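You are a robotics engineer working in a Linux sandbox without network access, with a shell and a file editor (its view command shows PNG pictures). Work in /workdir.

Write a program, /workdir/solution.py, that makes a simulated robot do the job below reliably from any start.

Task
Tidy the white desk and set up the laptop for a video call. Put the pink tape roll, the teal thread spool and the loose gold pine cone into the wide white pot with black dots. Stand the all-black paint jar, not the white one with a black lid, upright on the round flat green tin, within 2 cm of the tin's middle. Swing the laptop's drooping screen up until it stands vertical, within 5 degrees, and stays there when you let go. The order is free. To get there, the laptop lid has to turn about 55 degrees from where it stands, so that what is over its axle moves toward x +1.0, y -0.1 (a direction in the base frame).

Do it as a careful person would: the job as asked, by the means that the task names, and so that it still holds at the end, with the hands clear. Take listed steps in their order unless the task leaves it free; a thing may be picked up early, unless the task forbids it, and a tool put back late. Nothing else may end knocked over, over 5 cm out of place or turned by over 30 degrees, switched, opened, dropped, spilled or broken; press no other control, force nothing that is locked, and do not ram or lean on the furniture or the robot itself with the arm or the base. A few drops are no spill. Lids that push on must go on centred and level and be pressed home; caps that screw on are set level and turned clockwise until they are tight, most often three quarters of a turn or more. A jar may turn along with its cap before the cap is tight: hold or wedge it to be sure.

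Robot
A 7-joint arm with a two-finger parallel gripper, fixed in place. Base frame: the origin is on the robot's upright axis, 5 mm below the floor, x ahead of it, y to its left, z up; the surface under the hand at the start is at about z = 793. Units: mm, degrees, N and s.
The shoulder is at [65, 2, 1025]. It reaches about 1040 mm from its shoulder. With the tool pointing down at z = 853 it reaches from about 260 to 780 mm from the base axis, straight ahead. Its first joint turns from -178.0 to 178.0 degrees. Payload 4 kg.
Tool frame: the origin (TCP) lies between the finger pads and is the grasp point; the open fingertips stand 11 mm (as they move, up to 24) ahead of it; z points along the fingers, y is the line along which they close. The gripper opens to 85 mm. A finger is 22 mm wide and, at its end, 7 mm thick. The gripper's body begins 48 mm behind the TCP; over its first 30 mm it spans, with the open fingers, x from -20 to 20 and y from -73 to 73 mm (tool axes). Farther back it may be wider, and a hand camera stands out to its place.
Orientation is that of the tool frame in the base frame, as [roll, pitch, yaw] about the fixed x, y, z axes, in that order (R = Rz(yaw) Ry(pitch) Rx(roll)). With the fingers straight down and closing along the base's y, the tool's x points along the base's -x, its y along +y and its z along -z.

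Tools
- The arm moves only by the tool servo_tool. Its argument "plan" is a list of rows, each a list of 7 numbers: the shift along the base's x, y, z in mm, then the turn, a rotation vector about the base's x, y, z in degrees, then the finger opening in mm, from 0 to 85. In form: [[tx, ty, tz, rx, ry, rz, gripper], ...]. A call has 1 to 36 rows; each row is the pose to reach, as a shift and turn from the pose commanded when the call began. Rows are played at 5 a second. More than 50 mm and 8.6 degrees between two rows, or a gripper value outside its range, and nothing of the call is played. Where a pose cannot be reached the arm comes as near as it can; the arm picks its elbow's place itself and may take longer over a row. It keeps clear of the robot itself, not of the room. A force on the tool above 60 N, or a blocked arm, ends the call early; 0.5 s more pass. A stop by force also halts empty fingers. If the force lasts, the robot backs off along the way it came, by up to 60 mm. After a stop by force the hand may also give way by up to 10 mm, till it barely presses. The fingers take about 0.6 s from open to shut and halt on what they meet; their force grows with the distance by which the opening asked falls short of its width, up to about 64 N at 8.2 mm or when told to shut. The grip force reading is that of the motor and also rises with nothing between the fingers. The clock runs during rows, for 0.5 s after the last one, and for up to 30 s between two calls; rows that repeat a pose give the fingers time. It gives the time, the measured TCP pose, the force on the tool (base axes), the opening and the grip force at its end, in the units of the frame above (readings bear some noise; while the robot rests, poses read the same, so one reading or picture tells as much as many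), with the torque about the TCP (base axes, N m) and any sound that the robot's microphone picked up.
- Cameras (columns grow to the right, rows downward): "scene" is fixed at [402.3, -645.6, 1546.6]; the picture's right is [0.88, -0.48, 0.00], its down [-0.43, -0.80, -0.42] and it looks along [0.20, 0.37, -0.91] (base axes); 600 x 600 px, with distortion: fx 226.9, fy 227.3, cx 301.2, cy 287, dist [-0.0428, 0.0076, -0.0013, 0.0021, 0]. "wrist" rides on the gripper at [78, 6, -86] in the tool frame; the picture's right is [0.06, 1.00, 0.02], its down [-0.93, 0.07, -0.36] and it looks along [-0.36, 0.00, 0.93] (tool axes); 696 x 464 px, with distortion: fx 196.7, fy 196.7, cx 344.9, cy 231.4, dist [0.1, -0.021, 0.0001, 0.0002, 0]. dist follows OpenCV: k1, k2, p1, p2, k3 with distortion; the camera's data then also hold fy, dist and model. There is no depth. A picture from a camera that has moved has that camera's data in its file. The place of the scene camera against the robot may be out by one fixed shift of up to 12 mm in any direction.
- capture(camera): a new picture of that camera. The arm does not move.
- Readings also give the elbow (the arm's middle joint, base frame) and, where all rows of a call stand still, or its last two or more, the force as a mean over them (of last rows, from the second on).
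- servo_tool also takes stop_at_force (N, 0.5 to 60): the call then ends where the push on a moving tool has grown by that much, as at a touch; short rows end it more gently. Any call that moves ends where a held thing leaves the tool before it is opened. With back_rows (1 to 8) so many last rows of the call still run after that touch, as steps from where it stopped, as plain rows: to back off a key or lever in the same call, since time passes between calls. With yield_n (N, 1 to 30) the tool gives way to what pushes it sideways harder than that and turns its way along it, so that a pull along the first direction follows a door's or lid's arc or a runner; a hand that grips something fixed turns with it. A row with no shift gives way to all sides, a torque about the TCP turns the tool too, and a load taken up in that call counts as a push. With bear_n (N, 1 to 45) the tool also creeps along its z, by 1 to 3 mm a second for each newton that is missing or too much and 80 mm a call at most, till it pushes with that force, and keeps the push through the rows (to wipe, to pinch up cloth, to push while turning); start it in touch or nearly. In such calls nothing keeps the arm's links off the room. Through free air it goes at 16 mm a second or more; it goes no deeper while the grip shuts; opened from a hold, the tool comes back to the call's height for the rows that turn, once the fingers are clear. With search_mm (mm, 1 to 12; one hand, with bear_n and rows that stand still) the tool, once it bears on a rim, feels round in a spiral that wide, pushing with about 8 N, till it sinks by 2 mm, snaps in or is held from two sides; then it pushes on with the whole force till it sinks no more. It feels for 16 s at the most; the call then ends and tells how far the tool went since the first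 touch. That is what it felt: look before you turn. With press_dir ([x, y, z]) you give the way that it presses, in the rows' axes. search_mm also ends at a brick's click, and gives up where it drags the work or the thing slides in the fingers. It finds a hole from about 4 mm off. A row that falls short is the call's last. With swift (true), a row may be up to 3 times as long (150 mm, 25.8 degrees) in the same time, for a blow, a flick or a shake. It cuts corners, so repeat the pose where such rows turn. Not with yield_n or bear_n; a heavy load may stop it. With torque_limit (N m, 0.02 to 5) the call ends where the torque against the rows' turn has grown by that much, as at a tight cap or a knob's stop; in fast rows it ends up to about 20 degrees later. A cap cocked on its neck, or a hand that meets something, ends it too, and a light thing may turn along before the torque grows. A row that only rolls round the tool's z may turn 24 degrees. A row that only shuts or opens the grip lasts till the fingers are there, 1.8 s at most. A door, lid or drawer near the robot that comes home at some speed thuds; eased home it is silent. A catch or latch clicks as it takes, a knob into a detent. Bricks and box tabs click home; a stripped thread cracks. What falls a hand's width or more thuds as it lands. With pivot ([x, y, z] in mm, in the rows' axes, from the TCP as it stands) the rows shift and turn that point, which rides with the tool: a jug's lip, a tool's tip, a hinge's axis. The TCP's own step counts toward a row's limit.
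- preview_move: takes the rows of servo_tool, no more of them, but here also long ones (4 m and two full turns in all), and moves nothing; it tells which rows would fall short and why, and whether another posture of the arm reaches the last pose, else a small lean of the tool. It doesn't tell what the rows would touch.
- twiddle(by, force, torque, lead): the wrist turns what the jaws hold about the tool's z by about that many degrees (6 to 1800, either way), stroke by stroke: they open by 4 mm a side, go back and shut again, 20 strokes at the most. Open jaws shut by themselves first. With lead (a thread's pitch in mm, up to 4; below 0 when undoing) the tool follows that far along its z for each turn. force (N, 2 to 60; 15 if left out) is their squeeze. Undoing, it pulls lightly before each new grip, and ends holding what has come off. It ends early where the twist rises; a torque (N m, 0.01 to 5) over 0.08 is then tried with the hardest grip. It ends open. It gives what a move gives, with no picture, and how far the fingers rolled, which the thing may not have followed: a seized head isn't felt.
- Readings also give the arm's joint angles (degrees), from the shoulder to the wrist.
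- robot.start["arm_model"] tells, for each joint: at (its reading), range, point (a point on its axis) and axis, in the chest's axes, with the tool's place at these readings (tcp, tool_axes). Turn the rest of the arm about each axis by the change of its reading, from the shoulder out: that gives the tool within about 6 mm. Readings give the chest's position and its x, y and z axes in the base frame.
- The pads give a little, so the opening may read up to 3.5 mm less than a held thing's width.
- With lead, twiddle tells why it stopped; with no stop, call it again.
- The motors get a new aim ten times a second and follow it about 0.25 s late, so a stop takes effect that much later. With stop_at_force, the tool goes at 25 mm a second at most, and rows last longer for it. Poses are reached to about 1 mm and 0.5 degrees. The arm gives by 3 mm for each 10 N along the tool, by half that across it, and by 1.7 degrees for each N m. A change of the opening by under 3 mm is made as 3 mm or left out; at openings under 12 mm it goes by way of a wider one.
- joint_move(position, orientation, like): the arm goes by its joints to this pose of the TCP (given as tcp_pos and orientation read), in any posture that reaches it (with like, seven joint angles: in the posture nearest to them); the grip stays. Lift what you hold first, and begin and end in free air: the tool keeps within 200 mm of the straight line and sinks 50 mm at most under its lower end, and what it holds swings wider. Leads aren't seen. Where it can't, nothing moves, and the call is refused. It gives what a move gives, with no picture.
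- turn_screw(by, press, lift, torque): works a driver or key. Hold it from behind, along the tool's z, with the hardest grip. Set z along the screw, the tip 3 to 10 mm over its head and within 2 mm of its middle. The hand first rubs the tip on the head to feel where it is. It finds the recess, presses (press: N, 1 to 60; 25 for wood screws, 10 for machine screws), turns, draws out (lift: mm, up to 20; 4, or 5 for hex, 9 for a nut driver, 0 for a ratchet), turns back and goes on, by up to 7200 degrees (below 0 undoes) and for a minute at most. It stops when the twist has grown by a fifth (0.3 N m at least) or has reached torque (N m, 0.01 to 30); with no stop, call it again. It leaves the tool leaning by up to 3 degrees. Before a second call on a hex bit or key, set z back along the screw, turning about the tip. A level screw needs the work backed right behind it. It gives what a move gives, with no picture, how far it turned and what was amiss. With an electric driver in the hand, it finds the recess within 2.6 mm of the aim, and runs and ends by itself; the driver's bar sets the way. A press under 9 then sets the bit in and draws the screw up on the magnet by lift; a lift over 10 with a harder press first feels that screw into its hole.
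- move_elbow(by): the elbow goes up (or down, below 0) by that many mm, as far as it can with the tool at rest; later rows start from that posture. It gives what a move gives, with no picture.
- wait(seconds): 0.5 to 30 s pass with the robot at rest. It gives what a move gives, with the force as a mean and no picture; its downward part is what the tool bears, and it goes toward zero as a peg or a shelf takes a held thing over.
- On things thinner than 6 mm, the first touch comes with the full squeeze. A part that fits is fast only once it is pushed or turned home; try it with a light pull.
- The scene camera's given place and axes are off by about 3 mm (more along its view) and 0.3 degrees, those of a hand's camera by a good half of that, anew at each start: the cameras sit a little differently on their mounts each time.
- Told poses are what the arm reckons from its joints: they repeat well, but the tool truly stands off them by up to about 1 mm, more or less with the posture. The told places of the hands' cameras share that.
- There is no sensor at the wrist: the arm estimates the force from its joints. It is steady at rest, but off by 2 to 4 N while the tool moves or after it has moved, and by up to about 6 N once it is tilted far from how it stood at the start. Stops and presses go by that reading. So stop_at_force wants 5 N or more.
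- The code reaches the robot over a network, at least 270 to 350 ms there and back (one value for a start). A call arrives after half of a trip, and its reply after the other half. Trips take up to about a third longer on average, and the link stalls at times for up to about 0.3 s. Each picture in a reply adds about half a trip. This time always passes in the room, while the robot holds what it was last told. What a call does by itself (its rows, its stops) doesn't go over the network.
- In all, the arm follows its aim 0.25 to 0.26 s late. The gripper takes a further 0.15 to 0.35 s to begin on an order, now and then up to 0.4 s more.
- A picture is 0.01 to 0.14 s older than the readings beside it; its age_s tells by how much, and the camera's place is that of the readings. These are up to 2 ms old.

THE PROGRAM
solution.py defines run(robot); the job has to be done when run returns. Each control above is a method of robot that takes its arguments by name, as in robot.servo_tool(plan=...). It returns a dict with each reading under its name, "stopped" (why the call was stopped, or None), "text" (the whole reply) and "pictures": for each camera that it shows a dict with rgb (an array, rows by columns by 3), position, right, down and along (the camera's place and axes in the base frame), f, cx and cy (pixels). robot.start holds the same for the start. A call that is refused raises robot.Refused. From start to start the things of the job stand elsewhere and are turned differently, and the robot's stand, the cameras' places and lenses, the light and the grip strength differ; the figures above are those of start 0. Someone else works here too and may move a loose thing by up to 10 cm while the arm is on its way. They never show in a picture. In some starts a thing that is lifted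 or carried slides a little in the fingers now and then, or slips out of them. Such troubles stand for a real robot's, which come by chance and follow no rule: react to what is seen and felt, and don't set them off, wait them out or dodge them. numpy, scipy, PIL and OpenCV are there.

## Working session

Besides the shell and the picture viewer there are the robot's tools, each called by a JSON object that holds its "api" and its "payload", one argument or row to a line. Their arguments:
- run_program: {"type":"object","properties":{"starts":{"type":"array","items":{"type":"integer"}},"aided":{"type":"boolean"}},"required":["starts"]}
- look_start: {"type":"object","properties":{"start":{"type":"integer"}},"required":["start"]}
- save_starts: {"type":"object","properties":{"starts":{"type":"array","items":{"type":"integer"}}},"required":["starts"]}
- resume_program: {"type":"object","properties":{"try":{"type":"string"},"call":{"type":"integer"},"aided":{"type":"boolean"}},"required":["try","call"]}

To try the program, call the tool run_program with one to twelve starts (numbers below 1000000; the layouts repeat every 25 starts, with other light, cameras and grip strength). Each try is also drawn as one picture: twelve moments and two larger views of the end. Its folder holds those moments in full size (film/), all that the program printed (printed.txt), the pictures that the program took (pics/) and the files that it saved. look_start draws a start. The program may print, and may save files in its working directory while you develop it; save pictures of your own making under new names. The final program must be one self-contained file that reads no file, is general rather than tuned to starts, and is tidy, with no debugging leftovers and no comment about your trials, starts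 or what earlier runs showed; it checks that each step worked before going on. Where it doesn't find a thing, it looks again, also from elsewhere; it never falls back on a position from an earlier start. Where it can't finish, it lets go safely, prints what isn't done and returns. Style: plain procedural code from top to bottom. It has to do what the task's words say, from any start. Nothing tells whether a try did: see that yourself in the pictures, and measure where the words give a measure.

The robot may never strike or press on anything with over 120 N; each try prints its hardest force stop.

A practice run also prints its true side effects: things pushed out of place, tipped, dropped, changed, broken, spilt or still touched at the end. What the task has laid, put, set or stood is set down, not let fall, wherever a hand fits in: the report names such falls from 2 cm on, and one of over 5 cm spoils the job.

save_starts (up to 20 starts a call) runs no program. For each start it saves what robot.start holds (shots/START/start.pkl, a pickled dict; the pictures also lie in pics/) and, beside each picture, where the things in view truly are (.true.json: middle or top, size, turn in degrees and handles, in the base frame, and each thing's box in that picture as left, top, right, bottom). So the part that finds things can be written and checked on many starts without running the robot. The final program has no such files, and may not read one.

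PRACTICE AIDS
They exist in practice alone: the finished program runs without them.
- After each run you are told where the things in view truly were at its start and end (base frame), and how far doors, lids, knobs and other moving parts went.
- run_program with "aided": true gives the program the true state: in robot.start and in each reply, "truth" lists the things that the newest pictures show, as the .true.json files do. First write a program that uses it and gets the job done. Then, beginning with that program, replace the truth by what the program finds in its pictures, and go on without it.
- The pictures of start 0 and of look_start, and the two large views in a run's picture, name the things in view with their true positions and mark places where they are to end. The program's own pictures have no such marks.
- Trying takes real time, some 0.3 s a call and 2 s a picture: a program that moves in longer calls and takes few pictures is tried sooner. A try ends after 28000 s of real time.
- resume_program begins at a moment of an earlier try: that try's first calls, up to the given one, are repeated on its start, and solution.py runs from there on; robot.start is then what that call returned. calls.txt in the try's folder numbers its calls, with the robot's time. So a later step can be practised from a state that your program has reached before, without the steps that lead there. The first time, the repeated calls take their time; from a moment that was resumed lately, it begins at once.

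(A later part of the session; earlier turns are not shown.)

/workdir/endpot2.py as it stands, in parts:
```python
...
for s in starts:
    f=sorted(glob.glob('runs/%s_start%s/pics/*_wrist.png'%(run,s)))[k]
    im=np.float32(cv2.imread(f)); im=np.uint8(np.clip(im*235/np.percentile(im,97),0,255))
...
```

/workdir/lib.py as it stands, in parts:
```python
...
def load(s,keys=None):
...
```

View /workdir/v/a.png

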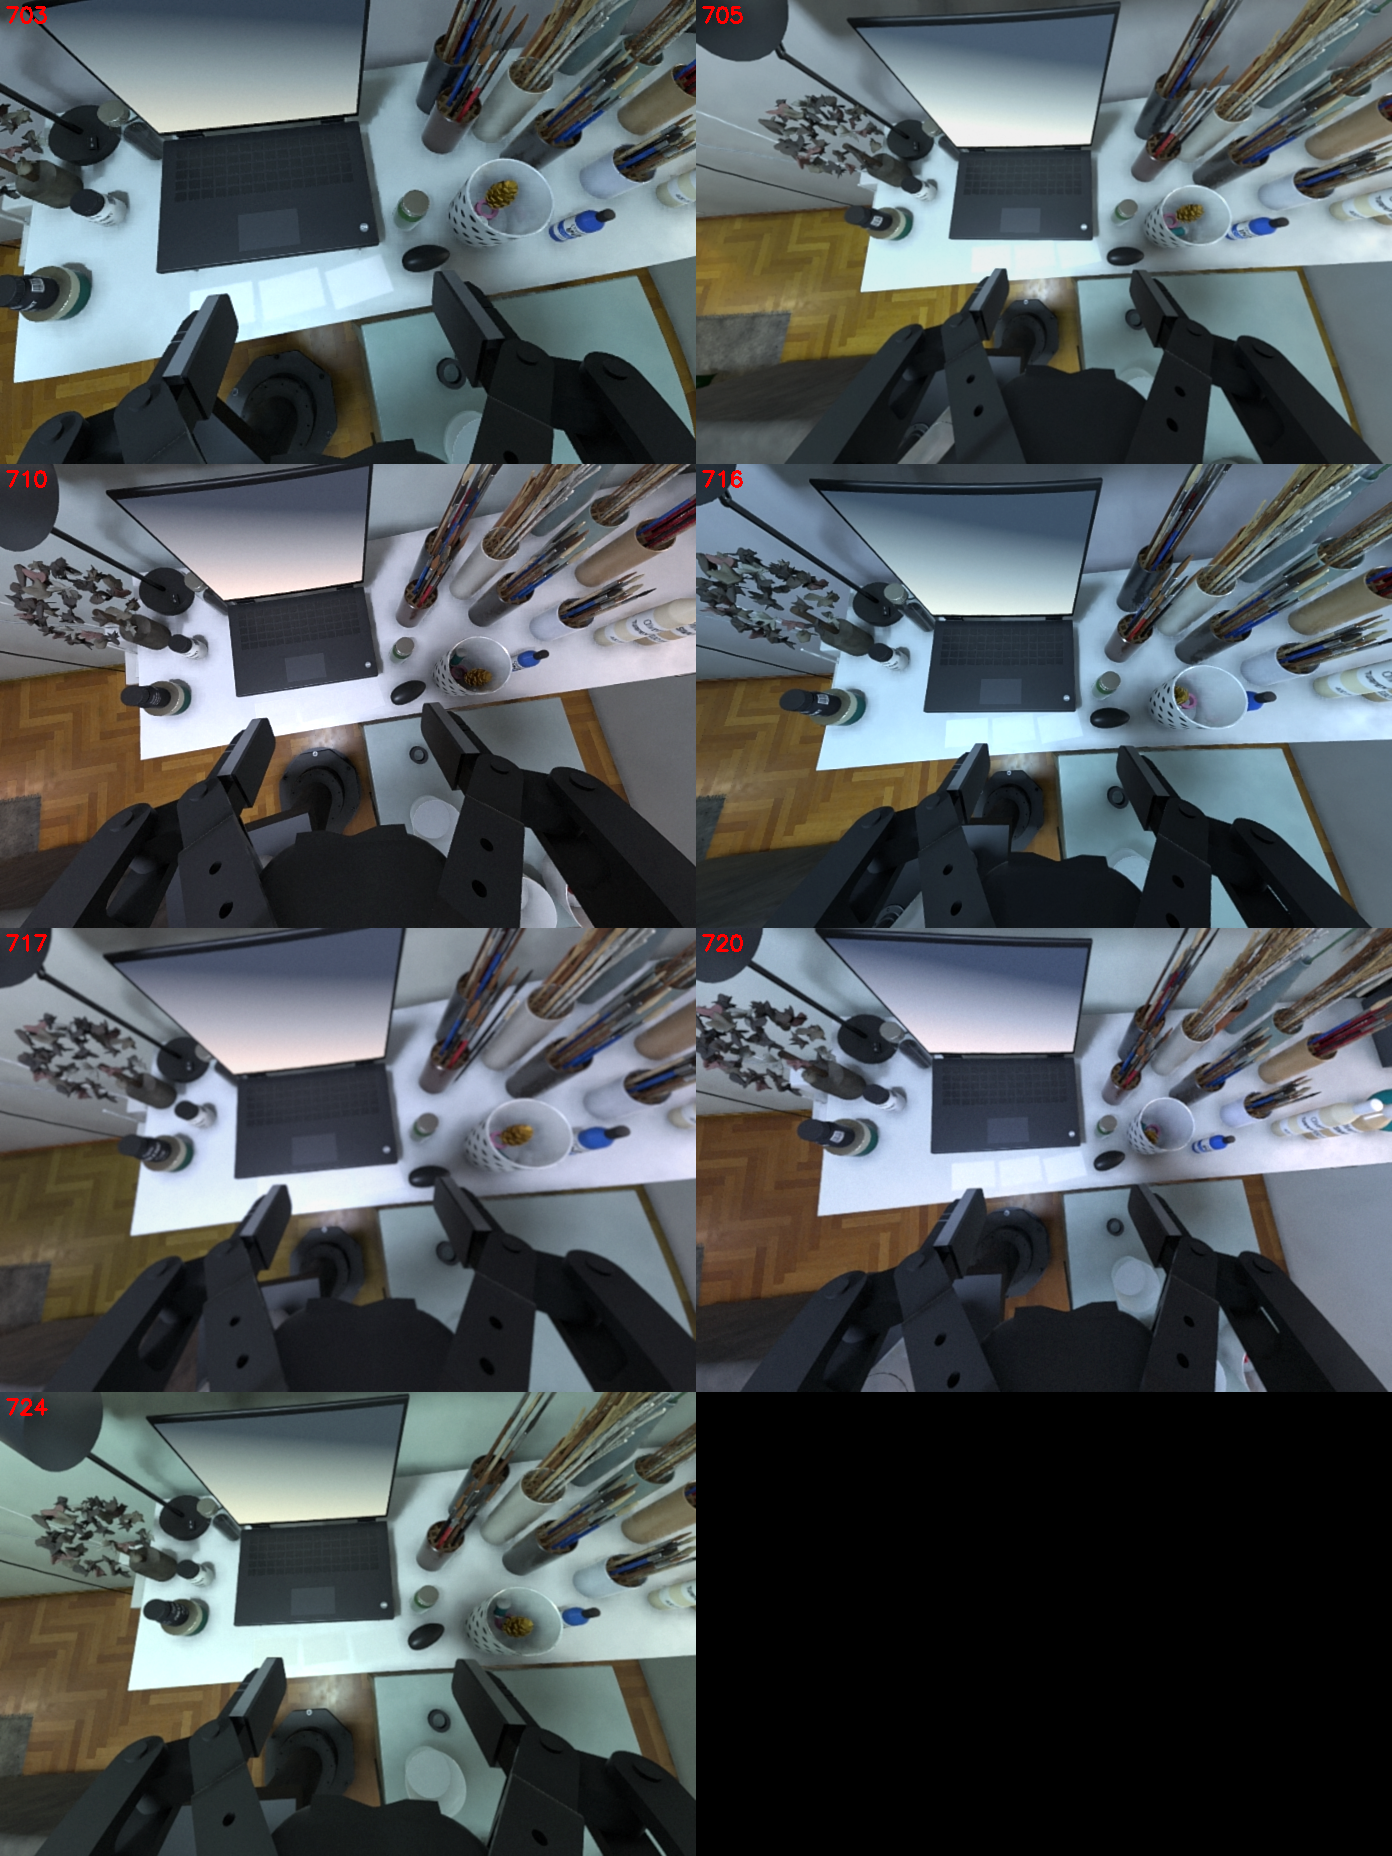

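```bash
cd /workdir; for s in 703 716; do echo == $s; for f in $(ls runs/073_start$s/pics/*_wrist.json | tail -32); do python3 -c "
import json,sys
d=json.load(open('$f')); print('$f'.split('/')[-1], d['position'], d['along'])"; done; done
```

```text
== 703
107_wrist.json [471.1, 35.2, 1386.8] [0.2257, 0.1593, -0.9611]
110_wrist.json [255.2, 268.2, 1387.2] [0.2235, 0.1603, -0.9614]
113_wrist.json [114.4, 431.6, 1251.5] [0.0183, -0.0149, -0.9997]
117_wrist.json [258.7, 278.5, 1216.6] [-0.0253, -0.0654, -0.9975]
121_wrist.json [192.4, 373.9, 1024.9] [0.3199, -0.3302, -0.8881]
132_wrist.json [780.4, -85.3, 1079.0] [-0.0617, -0.0248, -0.9978]
142_wrist.json [507.7, -5.4, 1132.0] [0.3838, -0.2136, -0.8984]
147_wrist.json [471.2, 34.1, 1387.2] [0.2269, 0.1651, -0.9598]
150_wrist.json [255.6, 268.4, 1386.9] [0.2211, 0.1598, -0.9621]
153_wrist.json [114.1, 431.5, 1252.2] [0.0238, -0.0174, -0.9996]
156_wrist.json [258.0, 279.0, 1217.0] [-0.0252, -0.0651, -0.9975]
160_wrist.json [176.9, 409.9, 1025.0] [-0.0484, -0.4586, -0.8874]
170_wrist.json [781.4, -86.5, 1108.5] [-0.0623, -0.0237, -0.9978]
181_wrist.json [508.2, -5.3, 1131.9] [0.3844, -0.2071, -0.8997]
184_wrist.json [471.1, 34.4, 1387.3] [0.2203, 0.1631, -0.9617]
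187_wrist.json [256.4, 267.4, 1386.8] [0.2226, 0.1633, -0.9612]
191_wrist.json [116.5, 429.3, 1253.1] [0.0251, -0.0152, -0.9996]
194_wrist.json [257.6, 278.4, 1217.5] [-0.0187, -0.0647, -0.9977]
197_wrist.json [193.4, 402.8, 1024.2] [0.4505, 0.1079, -0.8863]
208_wrist.json [782.2, -87.1, 1085.7] [-0.0645, -0.0227, -0.9977]
218_wrist.json [508.5, -5.3, 1131.7] [0.3817, -0.2091, -0.9004]
222_wrist.json [471.3, 34.3, 1386.4] [0.2246, 0.1653, -0.9603]
225_wrist.json [256.6, 266.8, 1386.7] [0.2182, 0.163, -0.9622]
228_wrist.json [115.7, 430.5, 1254.2] [0.0267, -0.0192, -0.9995]
231_wrist.json [257.6, 279.5, 1217.3] [-0.0234, -0.0653, -0.9976]
235_wrist.json [122.4, 489.8, 1023.6] [-0.0494, -0.4608, -0.8862]
243_wrist.json [149.9, 567.1, 978.7] [0.1085, -0.4453, -0.8888]
251_wrist.json [507.9, -4.9, 1131.7] [0.38, -0.2117, -0.9004]
254_wrist.json [471.6, 34.4, 1386.5] [0.2245, 0.1633, -0.9607]
257_wrist.json [255.7, 266.8, 1386.9] [0.224, 0.1632, -0.9608]
261_wrist.json [115.3, 431.3, 1252.3] [0.0224, -0.0177, -0.9996]
264_wrist.json [258.2, 279.7, 1217.1] [-0.0246, -0.0657, -0.9975]
== 716
117_wrist.json [400.7, -245.7, 1396.3] [0.224, 0.0404, -0.9737]
121_wrist.json [403.1, 187.4, 1396.3] [0.2241, 0.0421, -0.9736]
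123_wrist.json [414.1, 359.1, 1225.8] [-0.1233, 0.0384, -0.9917]
125_wrist.json [413.1, 88.5, 1226.3] [-0.1213, 0.0389, -0.9919]
129_wrist.json [470.6, 185.6, 1036.5] [-0.3799, -0.0971, -0.9199]
140_wrist.json [496.6, -589.2, 1098.7] [0.127, -0.0997, -0.9869]
151_wrist.json [401.2, -301.8, 1141.6] [0.1804, -0.3442, -0.9214]
154_wrist.json [400.9, -245.9, 1395.4] [0.2243, 0.0383, -0.9738]
157_wrist.json [402.2, 187.7, 1396.1] [0.226, 0.0397, -0.9734]
160_wrist.json [414.7, 359.6, 1226.4] [-0.1259, 0.0386, -0.9913]
162_wrist.json [413.5, 88.1, 1224.6] [-0.1242, 0.0419, -0.9914]
165_wrist.json [492.5, 221.8, 1036.4] [-0.1079, -0.3768, -0.92]
174_wrist.json [502.4, -595.6, 1129.9] [0.0837, -0.0465, -0.9954]
185_wrist.json [400.1, -302.2, 1140.2] [0.1829, -0.3426, -0.9215]
188_wrist.json [400.4, -245.0, 1396.0] [0.2204, 0.0347, -0.9748]
191_wrist.json [402.4, 188.5, 1395.3] [0.224, 0.0367, -0.9739]
193_wrist.json [414.1, 358.5, 1226.2] [-0.124, 0.0428, -0.9913]
196_wrist.json [413.1, 86.5, 1226.0] [-0.123, 0.0436, -0.9914]
199_wrist.json [539.6, 260.1, 1036.6] [-0.3534, -0.1602, -0.9217]
208_wrist.json [510.5, -584.0, 1106.2] [0.0967, -0.1331, -0.9864]
218_wrist.json [400.2, -301.6, 1140.9] [0.1831, -0.3431, -0.9213]
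221_wrist.json [400.3, -245.6, 1395.6] [0.225, 0.0365, -0.9737]
224_wrist.json [403.5, 187.3, 1396.0] [0.2197, 0.043, -0.9746]
227_wrist.json [413.2, 359.8, 1227.1] [-0.1147, 0.0368, -0.9927]
229_wrist.json [413.4, 88.1, 1225.7] [-0.1259, 0.0374, -0.9913]
232_wrist.json [460.6, 331.1, 1036.5] [-0.3901, -0.0275, -0.9204]
240_wrist.json [469.9, 414.3, 995.9] [0.2715, -0.2837, -0.9196]
248_wrist.json [400.9, -301.9, 1140.9] [0.1817, -0.3435, -0.9214]
252_wrist.json [400.8, -244.8, 1396.2] [0.2244, 0.0333, -0.974]
255_wrist.json [403.9, 188.2, 1396.8] [0.2176, 0.0394, -0.9752]
257_wrist.json [414.1, 358.9, 1225.4] [-0.1186, 0.0412, -0.9921]
259_wrist.json [412.7, 87.1, 1227.0] [-0.1182, 0.0417, -0.9921]
```

```bash
cd /workdir; cat > endpot3.py <<'E'
import sys,glob,cv2,numpy as np
run=sys.argv[1]; k=int(sys.argv[2]); starts=sys.argv[3:]
ims=[]
for s in starts:
    f=sorted(glob.glob('runs/%s_start%s/pics/*_wrist.png'%(run,s)))[k]
    im=np.float32(cv2.imread(f)); im=np.uint8(np.clip(im*235/np.percentile(im,97),0,255))
    h,w=im.shape[:2]; im=im[h//2-110:h//2+150,w//2-150:w//2+150]
    im=cv2.resize(im,None,fx=2.2,fy=2.2,interpolation=cv2.INTER_CUBIC)
    cv2.putText(im,s+' '+f.split('/')[-1],(5,22),0,.7,(0,0,255),2); ims.append(im)
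while len(ims)%2: ims.append(np.zeros_like(ims[0]))
cv2.imwrite('v/a.png',np.vstack([np.hstack(ims[i:i+2]) for i in range(0,len(ims),2)]))
E
python3 endpot3.py 073 -13 703 716 717 720
```

```text
(no output)
```

View /workdir/v/a.png

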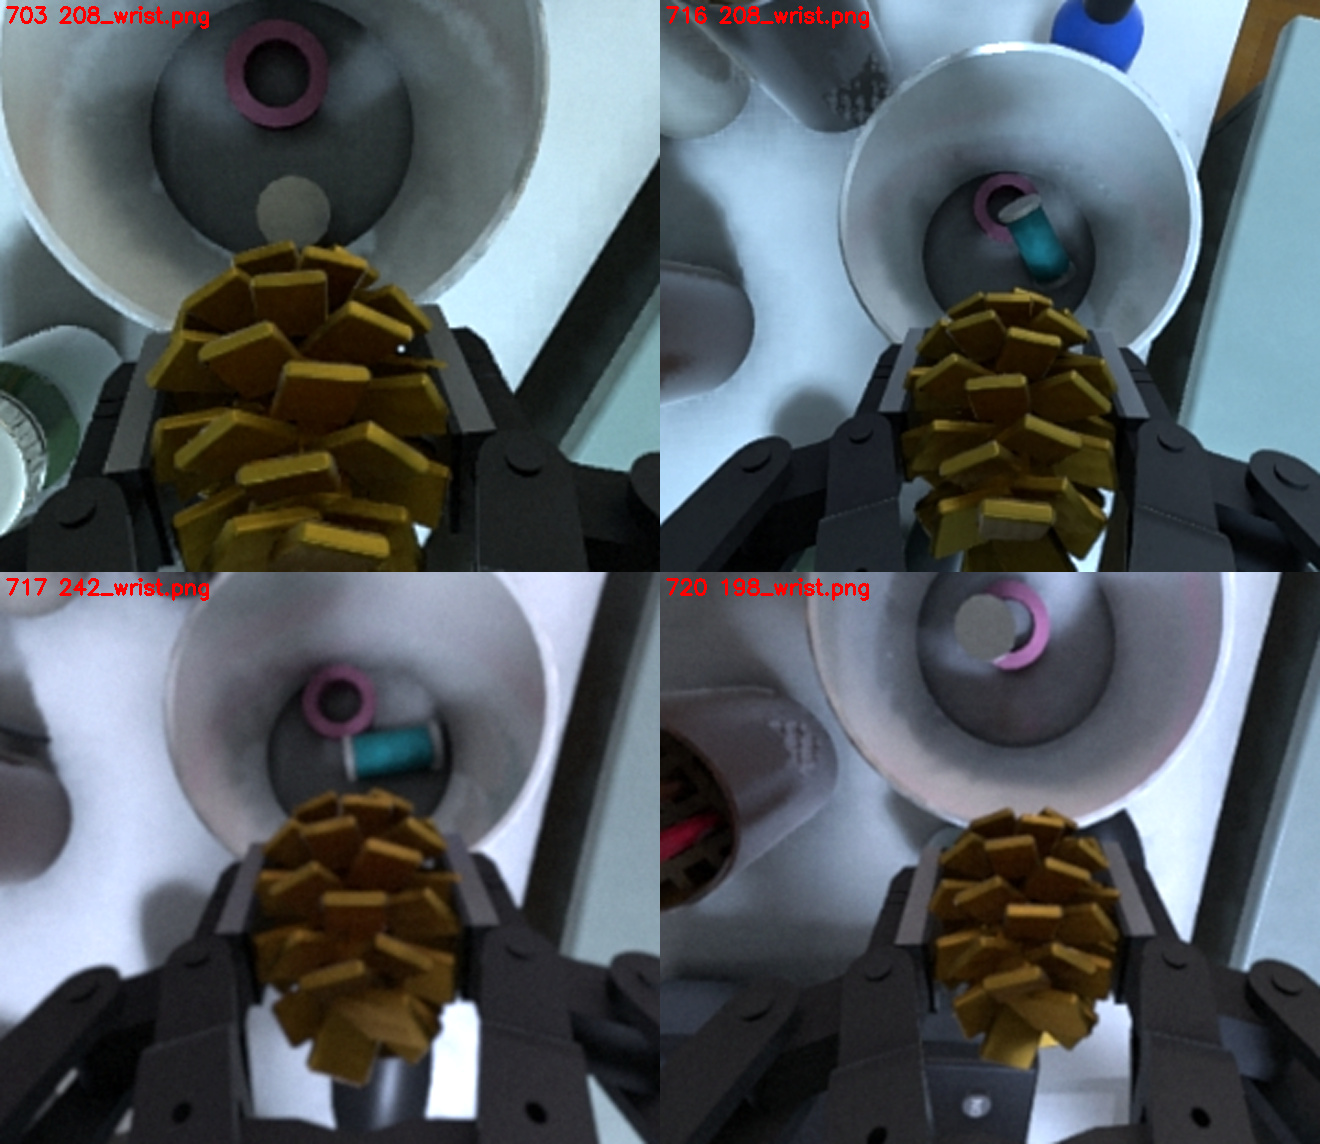

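```bash
cd /workdir; cat > endpot4.py <<'E'
import sys,glob,cv2,numpy as np
ims=[]
for s in ['703','720']:
  for k in (-19,-18):
    f=sorted(glob.glob('runs/073_start%s/pics/*_wrist.png'%(s)))[k]
    im=np.float32(cv2.imread(f)); im=np.uint8(np.clip(im*235/np.percentile(im,97),0,255))
    if k==-18: im=cv2.resize(im[130:285,380:612],(696,464),interpolation=cv2.INTER_CUBIC)
    cv2.putText(im,s+' '+f.split('/')[-1],(5,22),0,.7,(0,0,255),2); ims.append(im)
for s in ['705','710','724']:
    f=sorted(glob.glob('runs/073_start%s/pics/*_wrist.png'%(s)))[-13]
    im=np.float32(cv2.imread(f)); im=np.uint8(np.clip(im*235/np.percentile(im,97),0,255))
    im=cv2.resize(im[100:332,174:522],(696,464),interpolation=cv2.INTER_CUBIC)
    cv2.putText(im,s+' '+f.split('/')[-1],(5,22),0,.7,(0,0,255),2); ims.append(im)
while len(ims)%2: ims.append(np.zeros_like(ims[0]))
cv2.imwrite('v/a.png',np.vstack([np.hstack(ims[i:i+2]) for i in range(0,len(ims),2)]))
E
python3 endpot4.py
```

```text
(no output)
```

View /workdir/v/a.png

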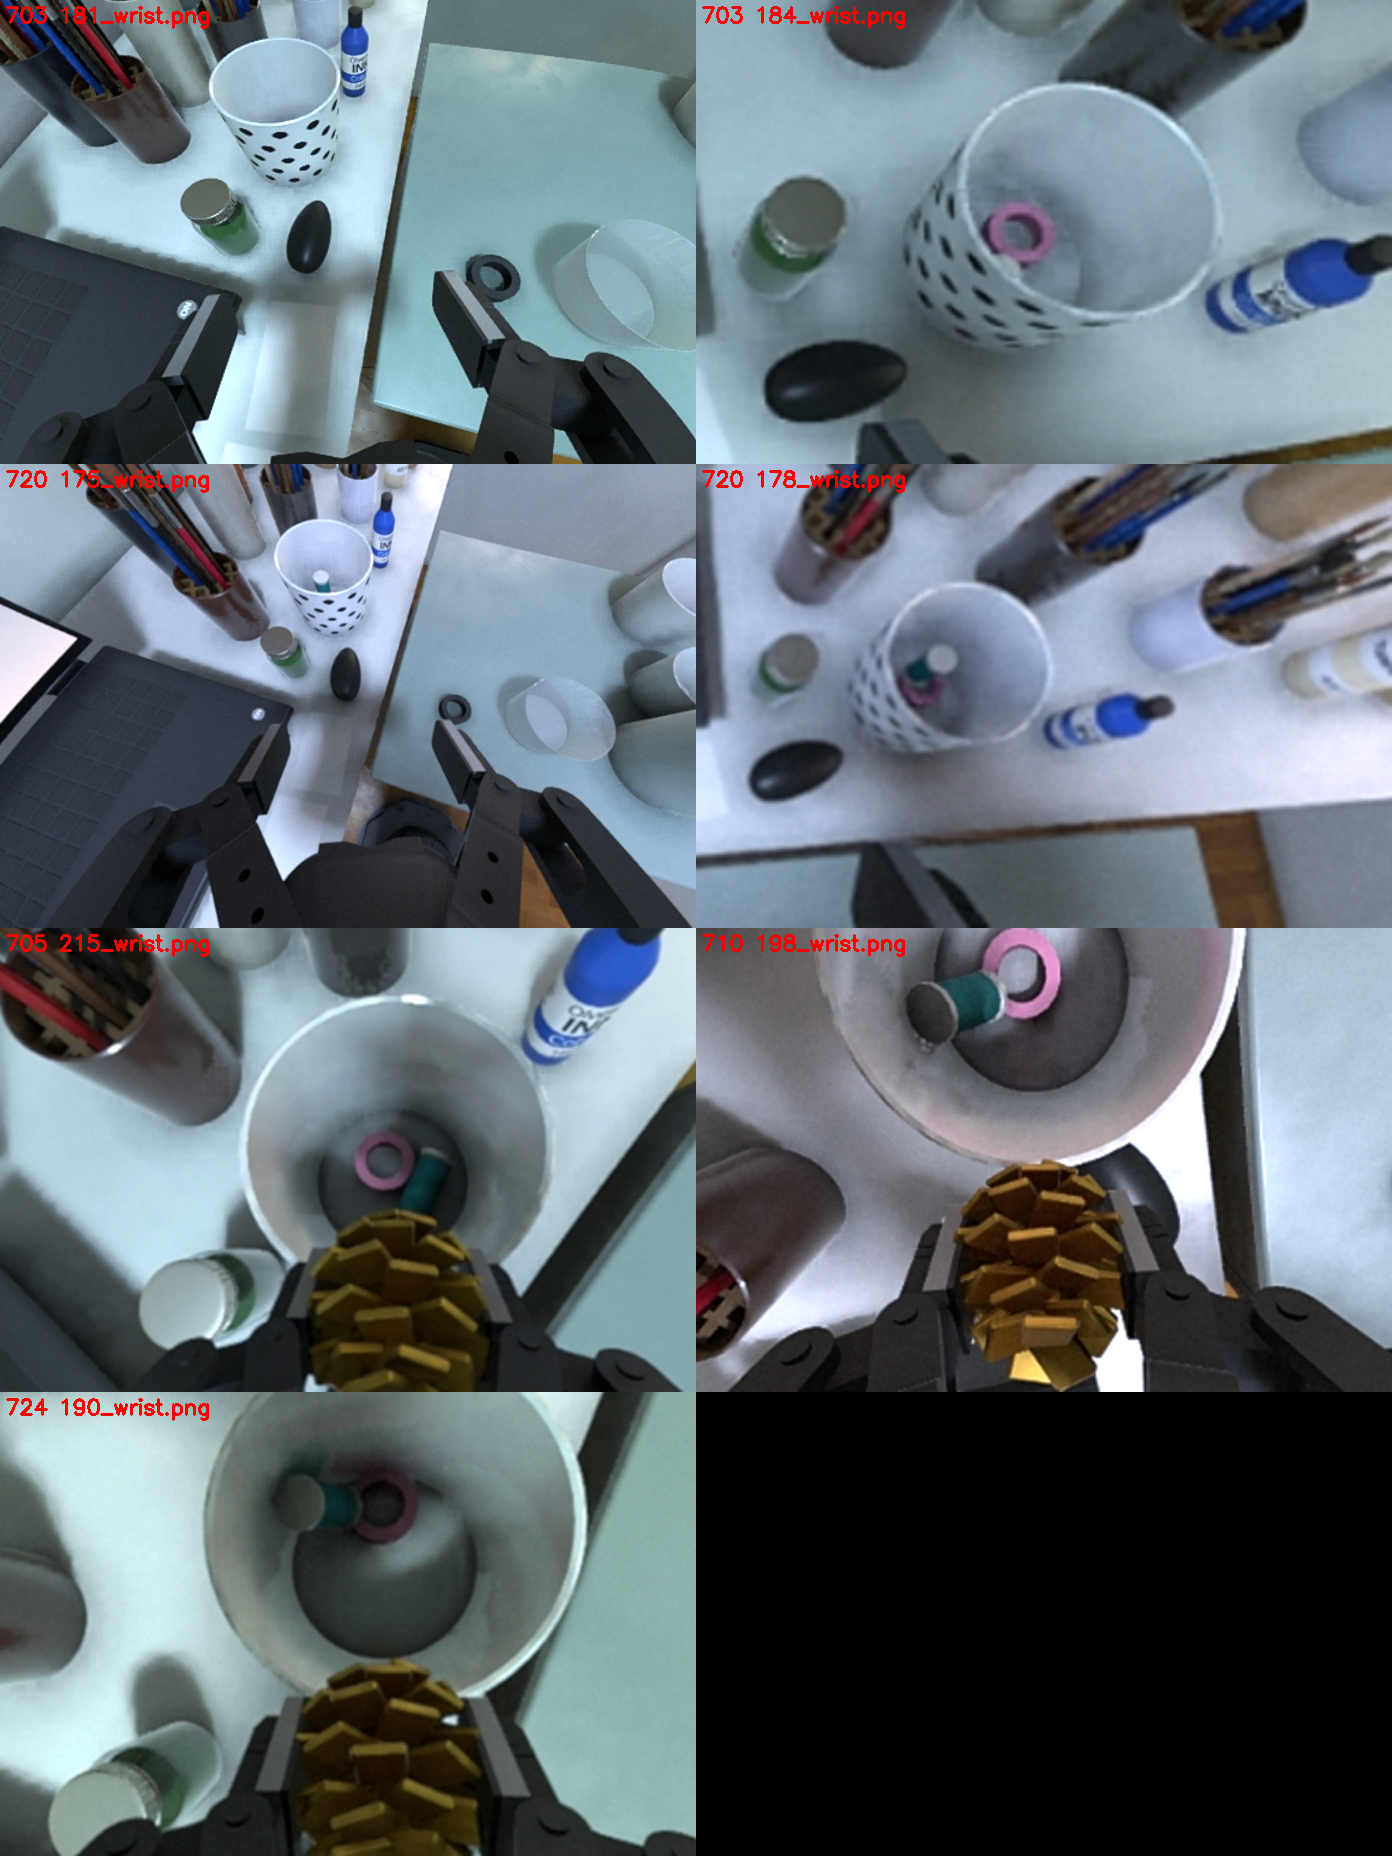

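```bash
cd /workdir; cat runs/073_start711/printed.txt; echo; cat runs/073_start709/printed.txt; echo; for f in $(ls runs/073_start711/pics/*_wrist.json | tail -44 | head -22); do python3 -c "
import json,sys
d=json.load(open('$f')); print('$f'.split('/')[-1], d['position'], d['along'])"; done; grep -n "not in the fingers" -B30 -A8 solution.py | head -90
```

```text
Trouble with the tape: it isn't in the fingers
All done.

Trouble with the cone: a move ended early (stopped in row 4: the held thing left the tool; the commanded pose is now the measured one)
All done.

092_wrist.json [421.4, 92.5, 1330.8] [0.2398, 0.0325, -0.9703]
100_wrist.json [391.5, -300.8, 1331.2] [0.2413, 0.0298, -0.97]
104_wrist.json [420.0, 92.0, 1330.9] [0.2456, 0.0361, -0.9687]
112_wrist.json [391.5, -301.3, 1331.2] [0.2466, 0.033, -0.9686]
116_wrist.json [420.2, 92.3, 1330.6] [0.2457, 0.0325, -0.9688]
120_wrist.json [387.6, -351.8, 1076.2] [0.1724, -0.366, -0.9145]
123_wrist.json [391.2, -302.3, 1330.8] [0.2419, 0.0316, -0.9698]
127_wrist.json [420.1, 92.0, 1331.1] [0.2427, 0.0307, -0.9696]
129_wrist.json [441.2, 247.6, 1161.3] [-0.074, 0.0575, -0.9956]
131_wrist.json [423.1, -0.6, 1161.4] [-0.073, 0.0617, -0.9954]
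135_wrist.json [489.5, 49.1, 965.6] [-0.4332, -0.0325, -0.9007]
153_wrist.json [387.2, -352.1, 1075.9] [0.1767, -0.3659, -0.9137]
156_wrist.json [390.9, -302.0, 1330.4] [0.2459, 0.0364, -0.9686]
160_wrist.json [420.3, 91.9, 1330.5] [0.2431, 0.0335, -0.9694]
162_wrist.json [440.7, 247.2, 1161.9] [-0.071, 0.0561, -0.9959]
164_wrist.json [423.6, 1.6, 1160.2] [-0.0832, 0.0561, -0.995]
168_wrist.json [514.8, 122.0, 966.5] [-0.199, -0.3884, -0.8998]
177_wrist.json [461.9, -599.9, 1035.0] [-0.0442, 0.0956, -0.9945]
187_wrist.json [387.4, -352.4, 1075.6] [0.1738, -0.3622, -0.9157]
191_wrist.json [391.2, -301.5, 1330.7] [0.2413, 0.0342, -0.9699]
194_wrist.json [421.2, 92.3, 1331.1] [0.24, 0.035, -0.9702]
196_wrist.json [440.3, 246.6, 1161.3] [-0.0744, 0.0551, -0.9957]
```

View /workdir/runs/073_start703/pics/170_wrist.png

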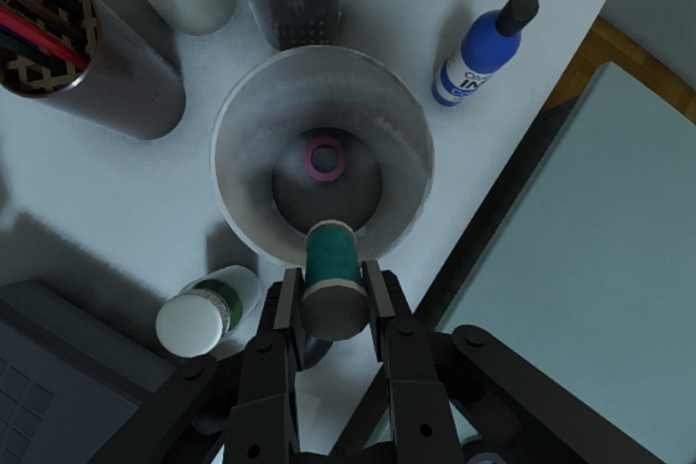

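```bash
cd /workdir; python3 - <<'E'
import cv2,numpy as np
ims=[]
for n in (131,135,164,168):
    im=np.float32(cv2.imread('runs/073_start711/pics/%d_wrist.png'%n)); im=np.uint8(np.clip(im*235/np.percentile(im,97),0,255))
    cv2.putText(im,str(n),(5,22),0,.7,(0,0,255),2); ims.append(im)
cv2.imwrite('v/a.png',np.vstack([np.hstack(ims[:2]),np.hstack(ims[2:])]))
E
md5sum solution.py runs/073_start711/solution.py; python3 -c "import ast;ast.parse(open('solution.py').read())"; grep -nE "open\(|pickle|truth|imwrite" solution.py
```

```text
9300729919e071eda2836fa51de489c9  solution.py
9300729919e071eda2836fa51de489c9  runs/073_start711/solution.py
```

View /workdir/v/a.png

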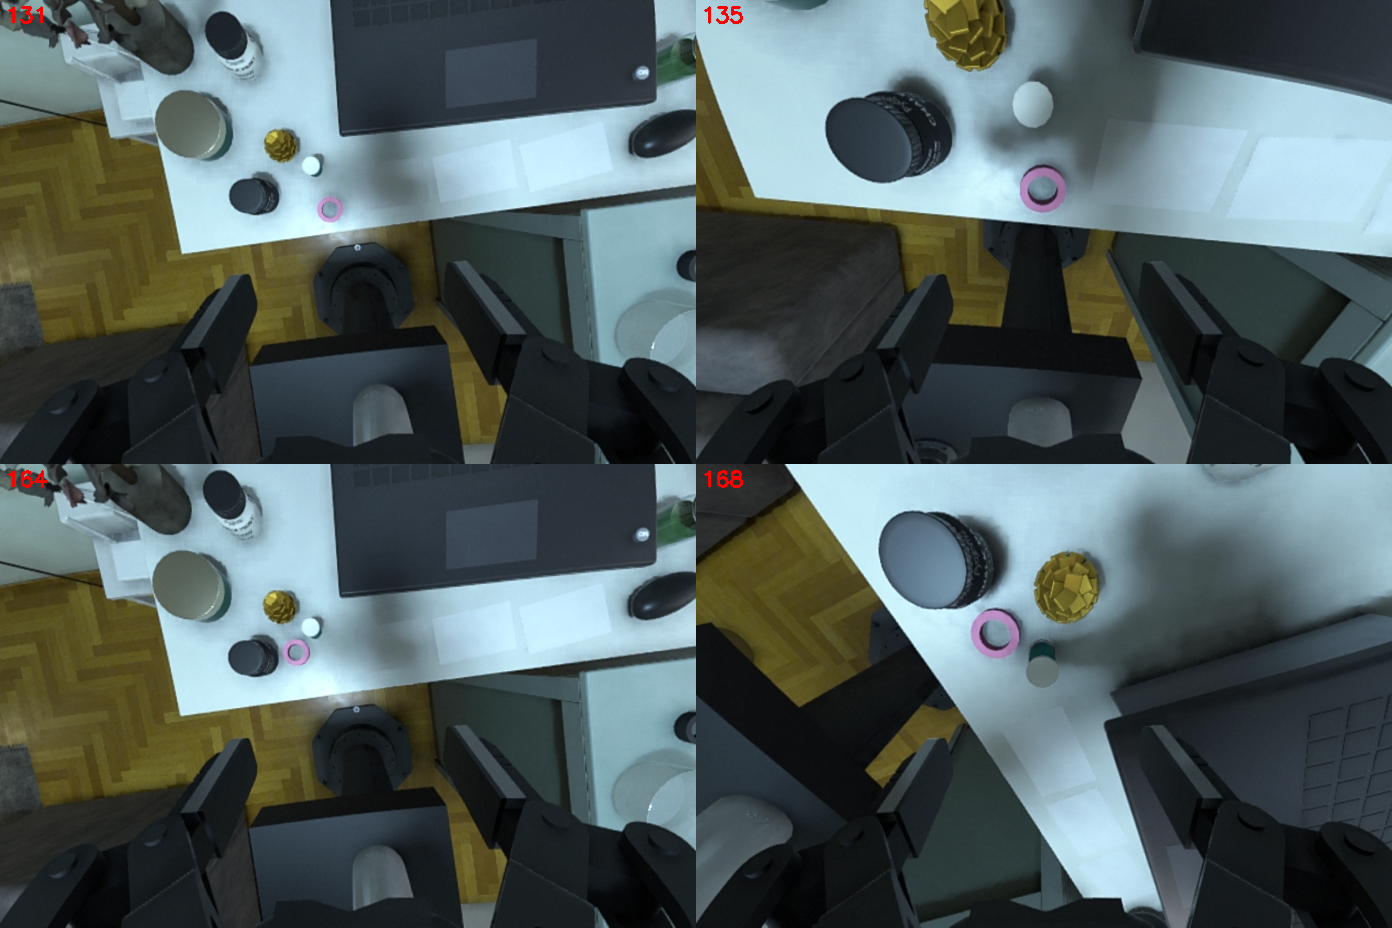

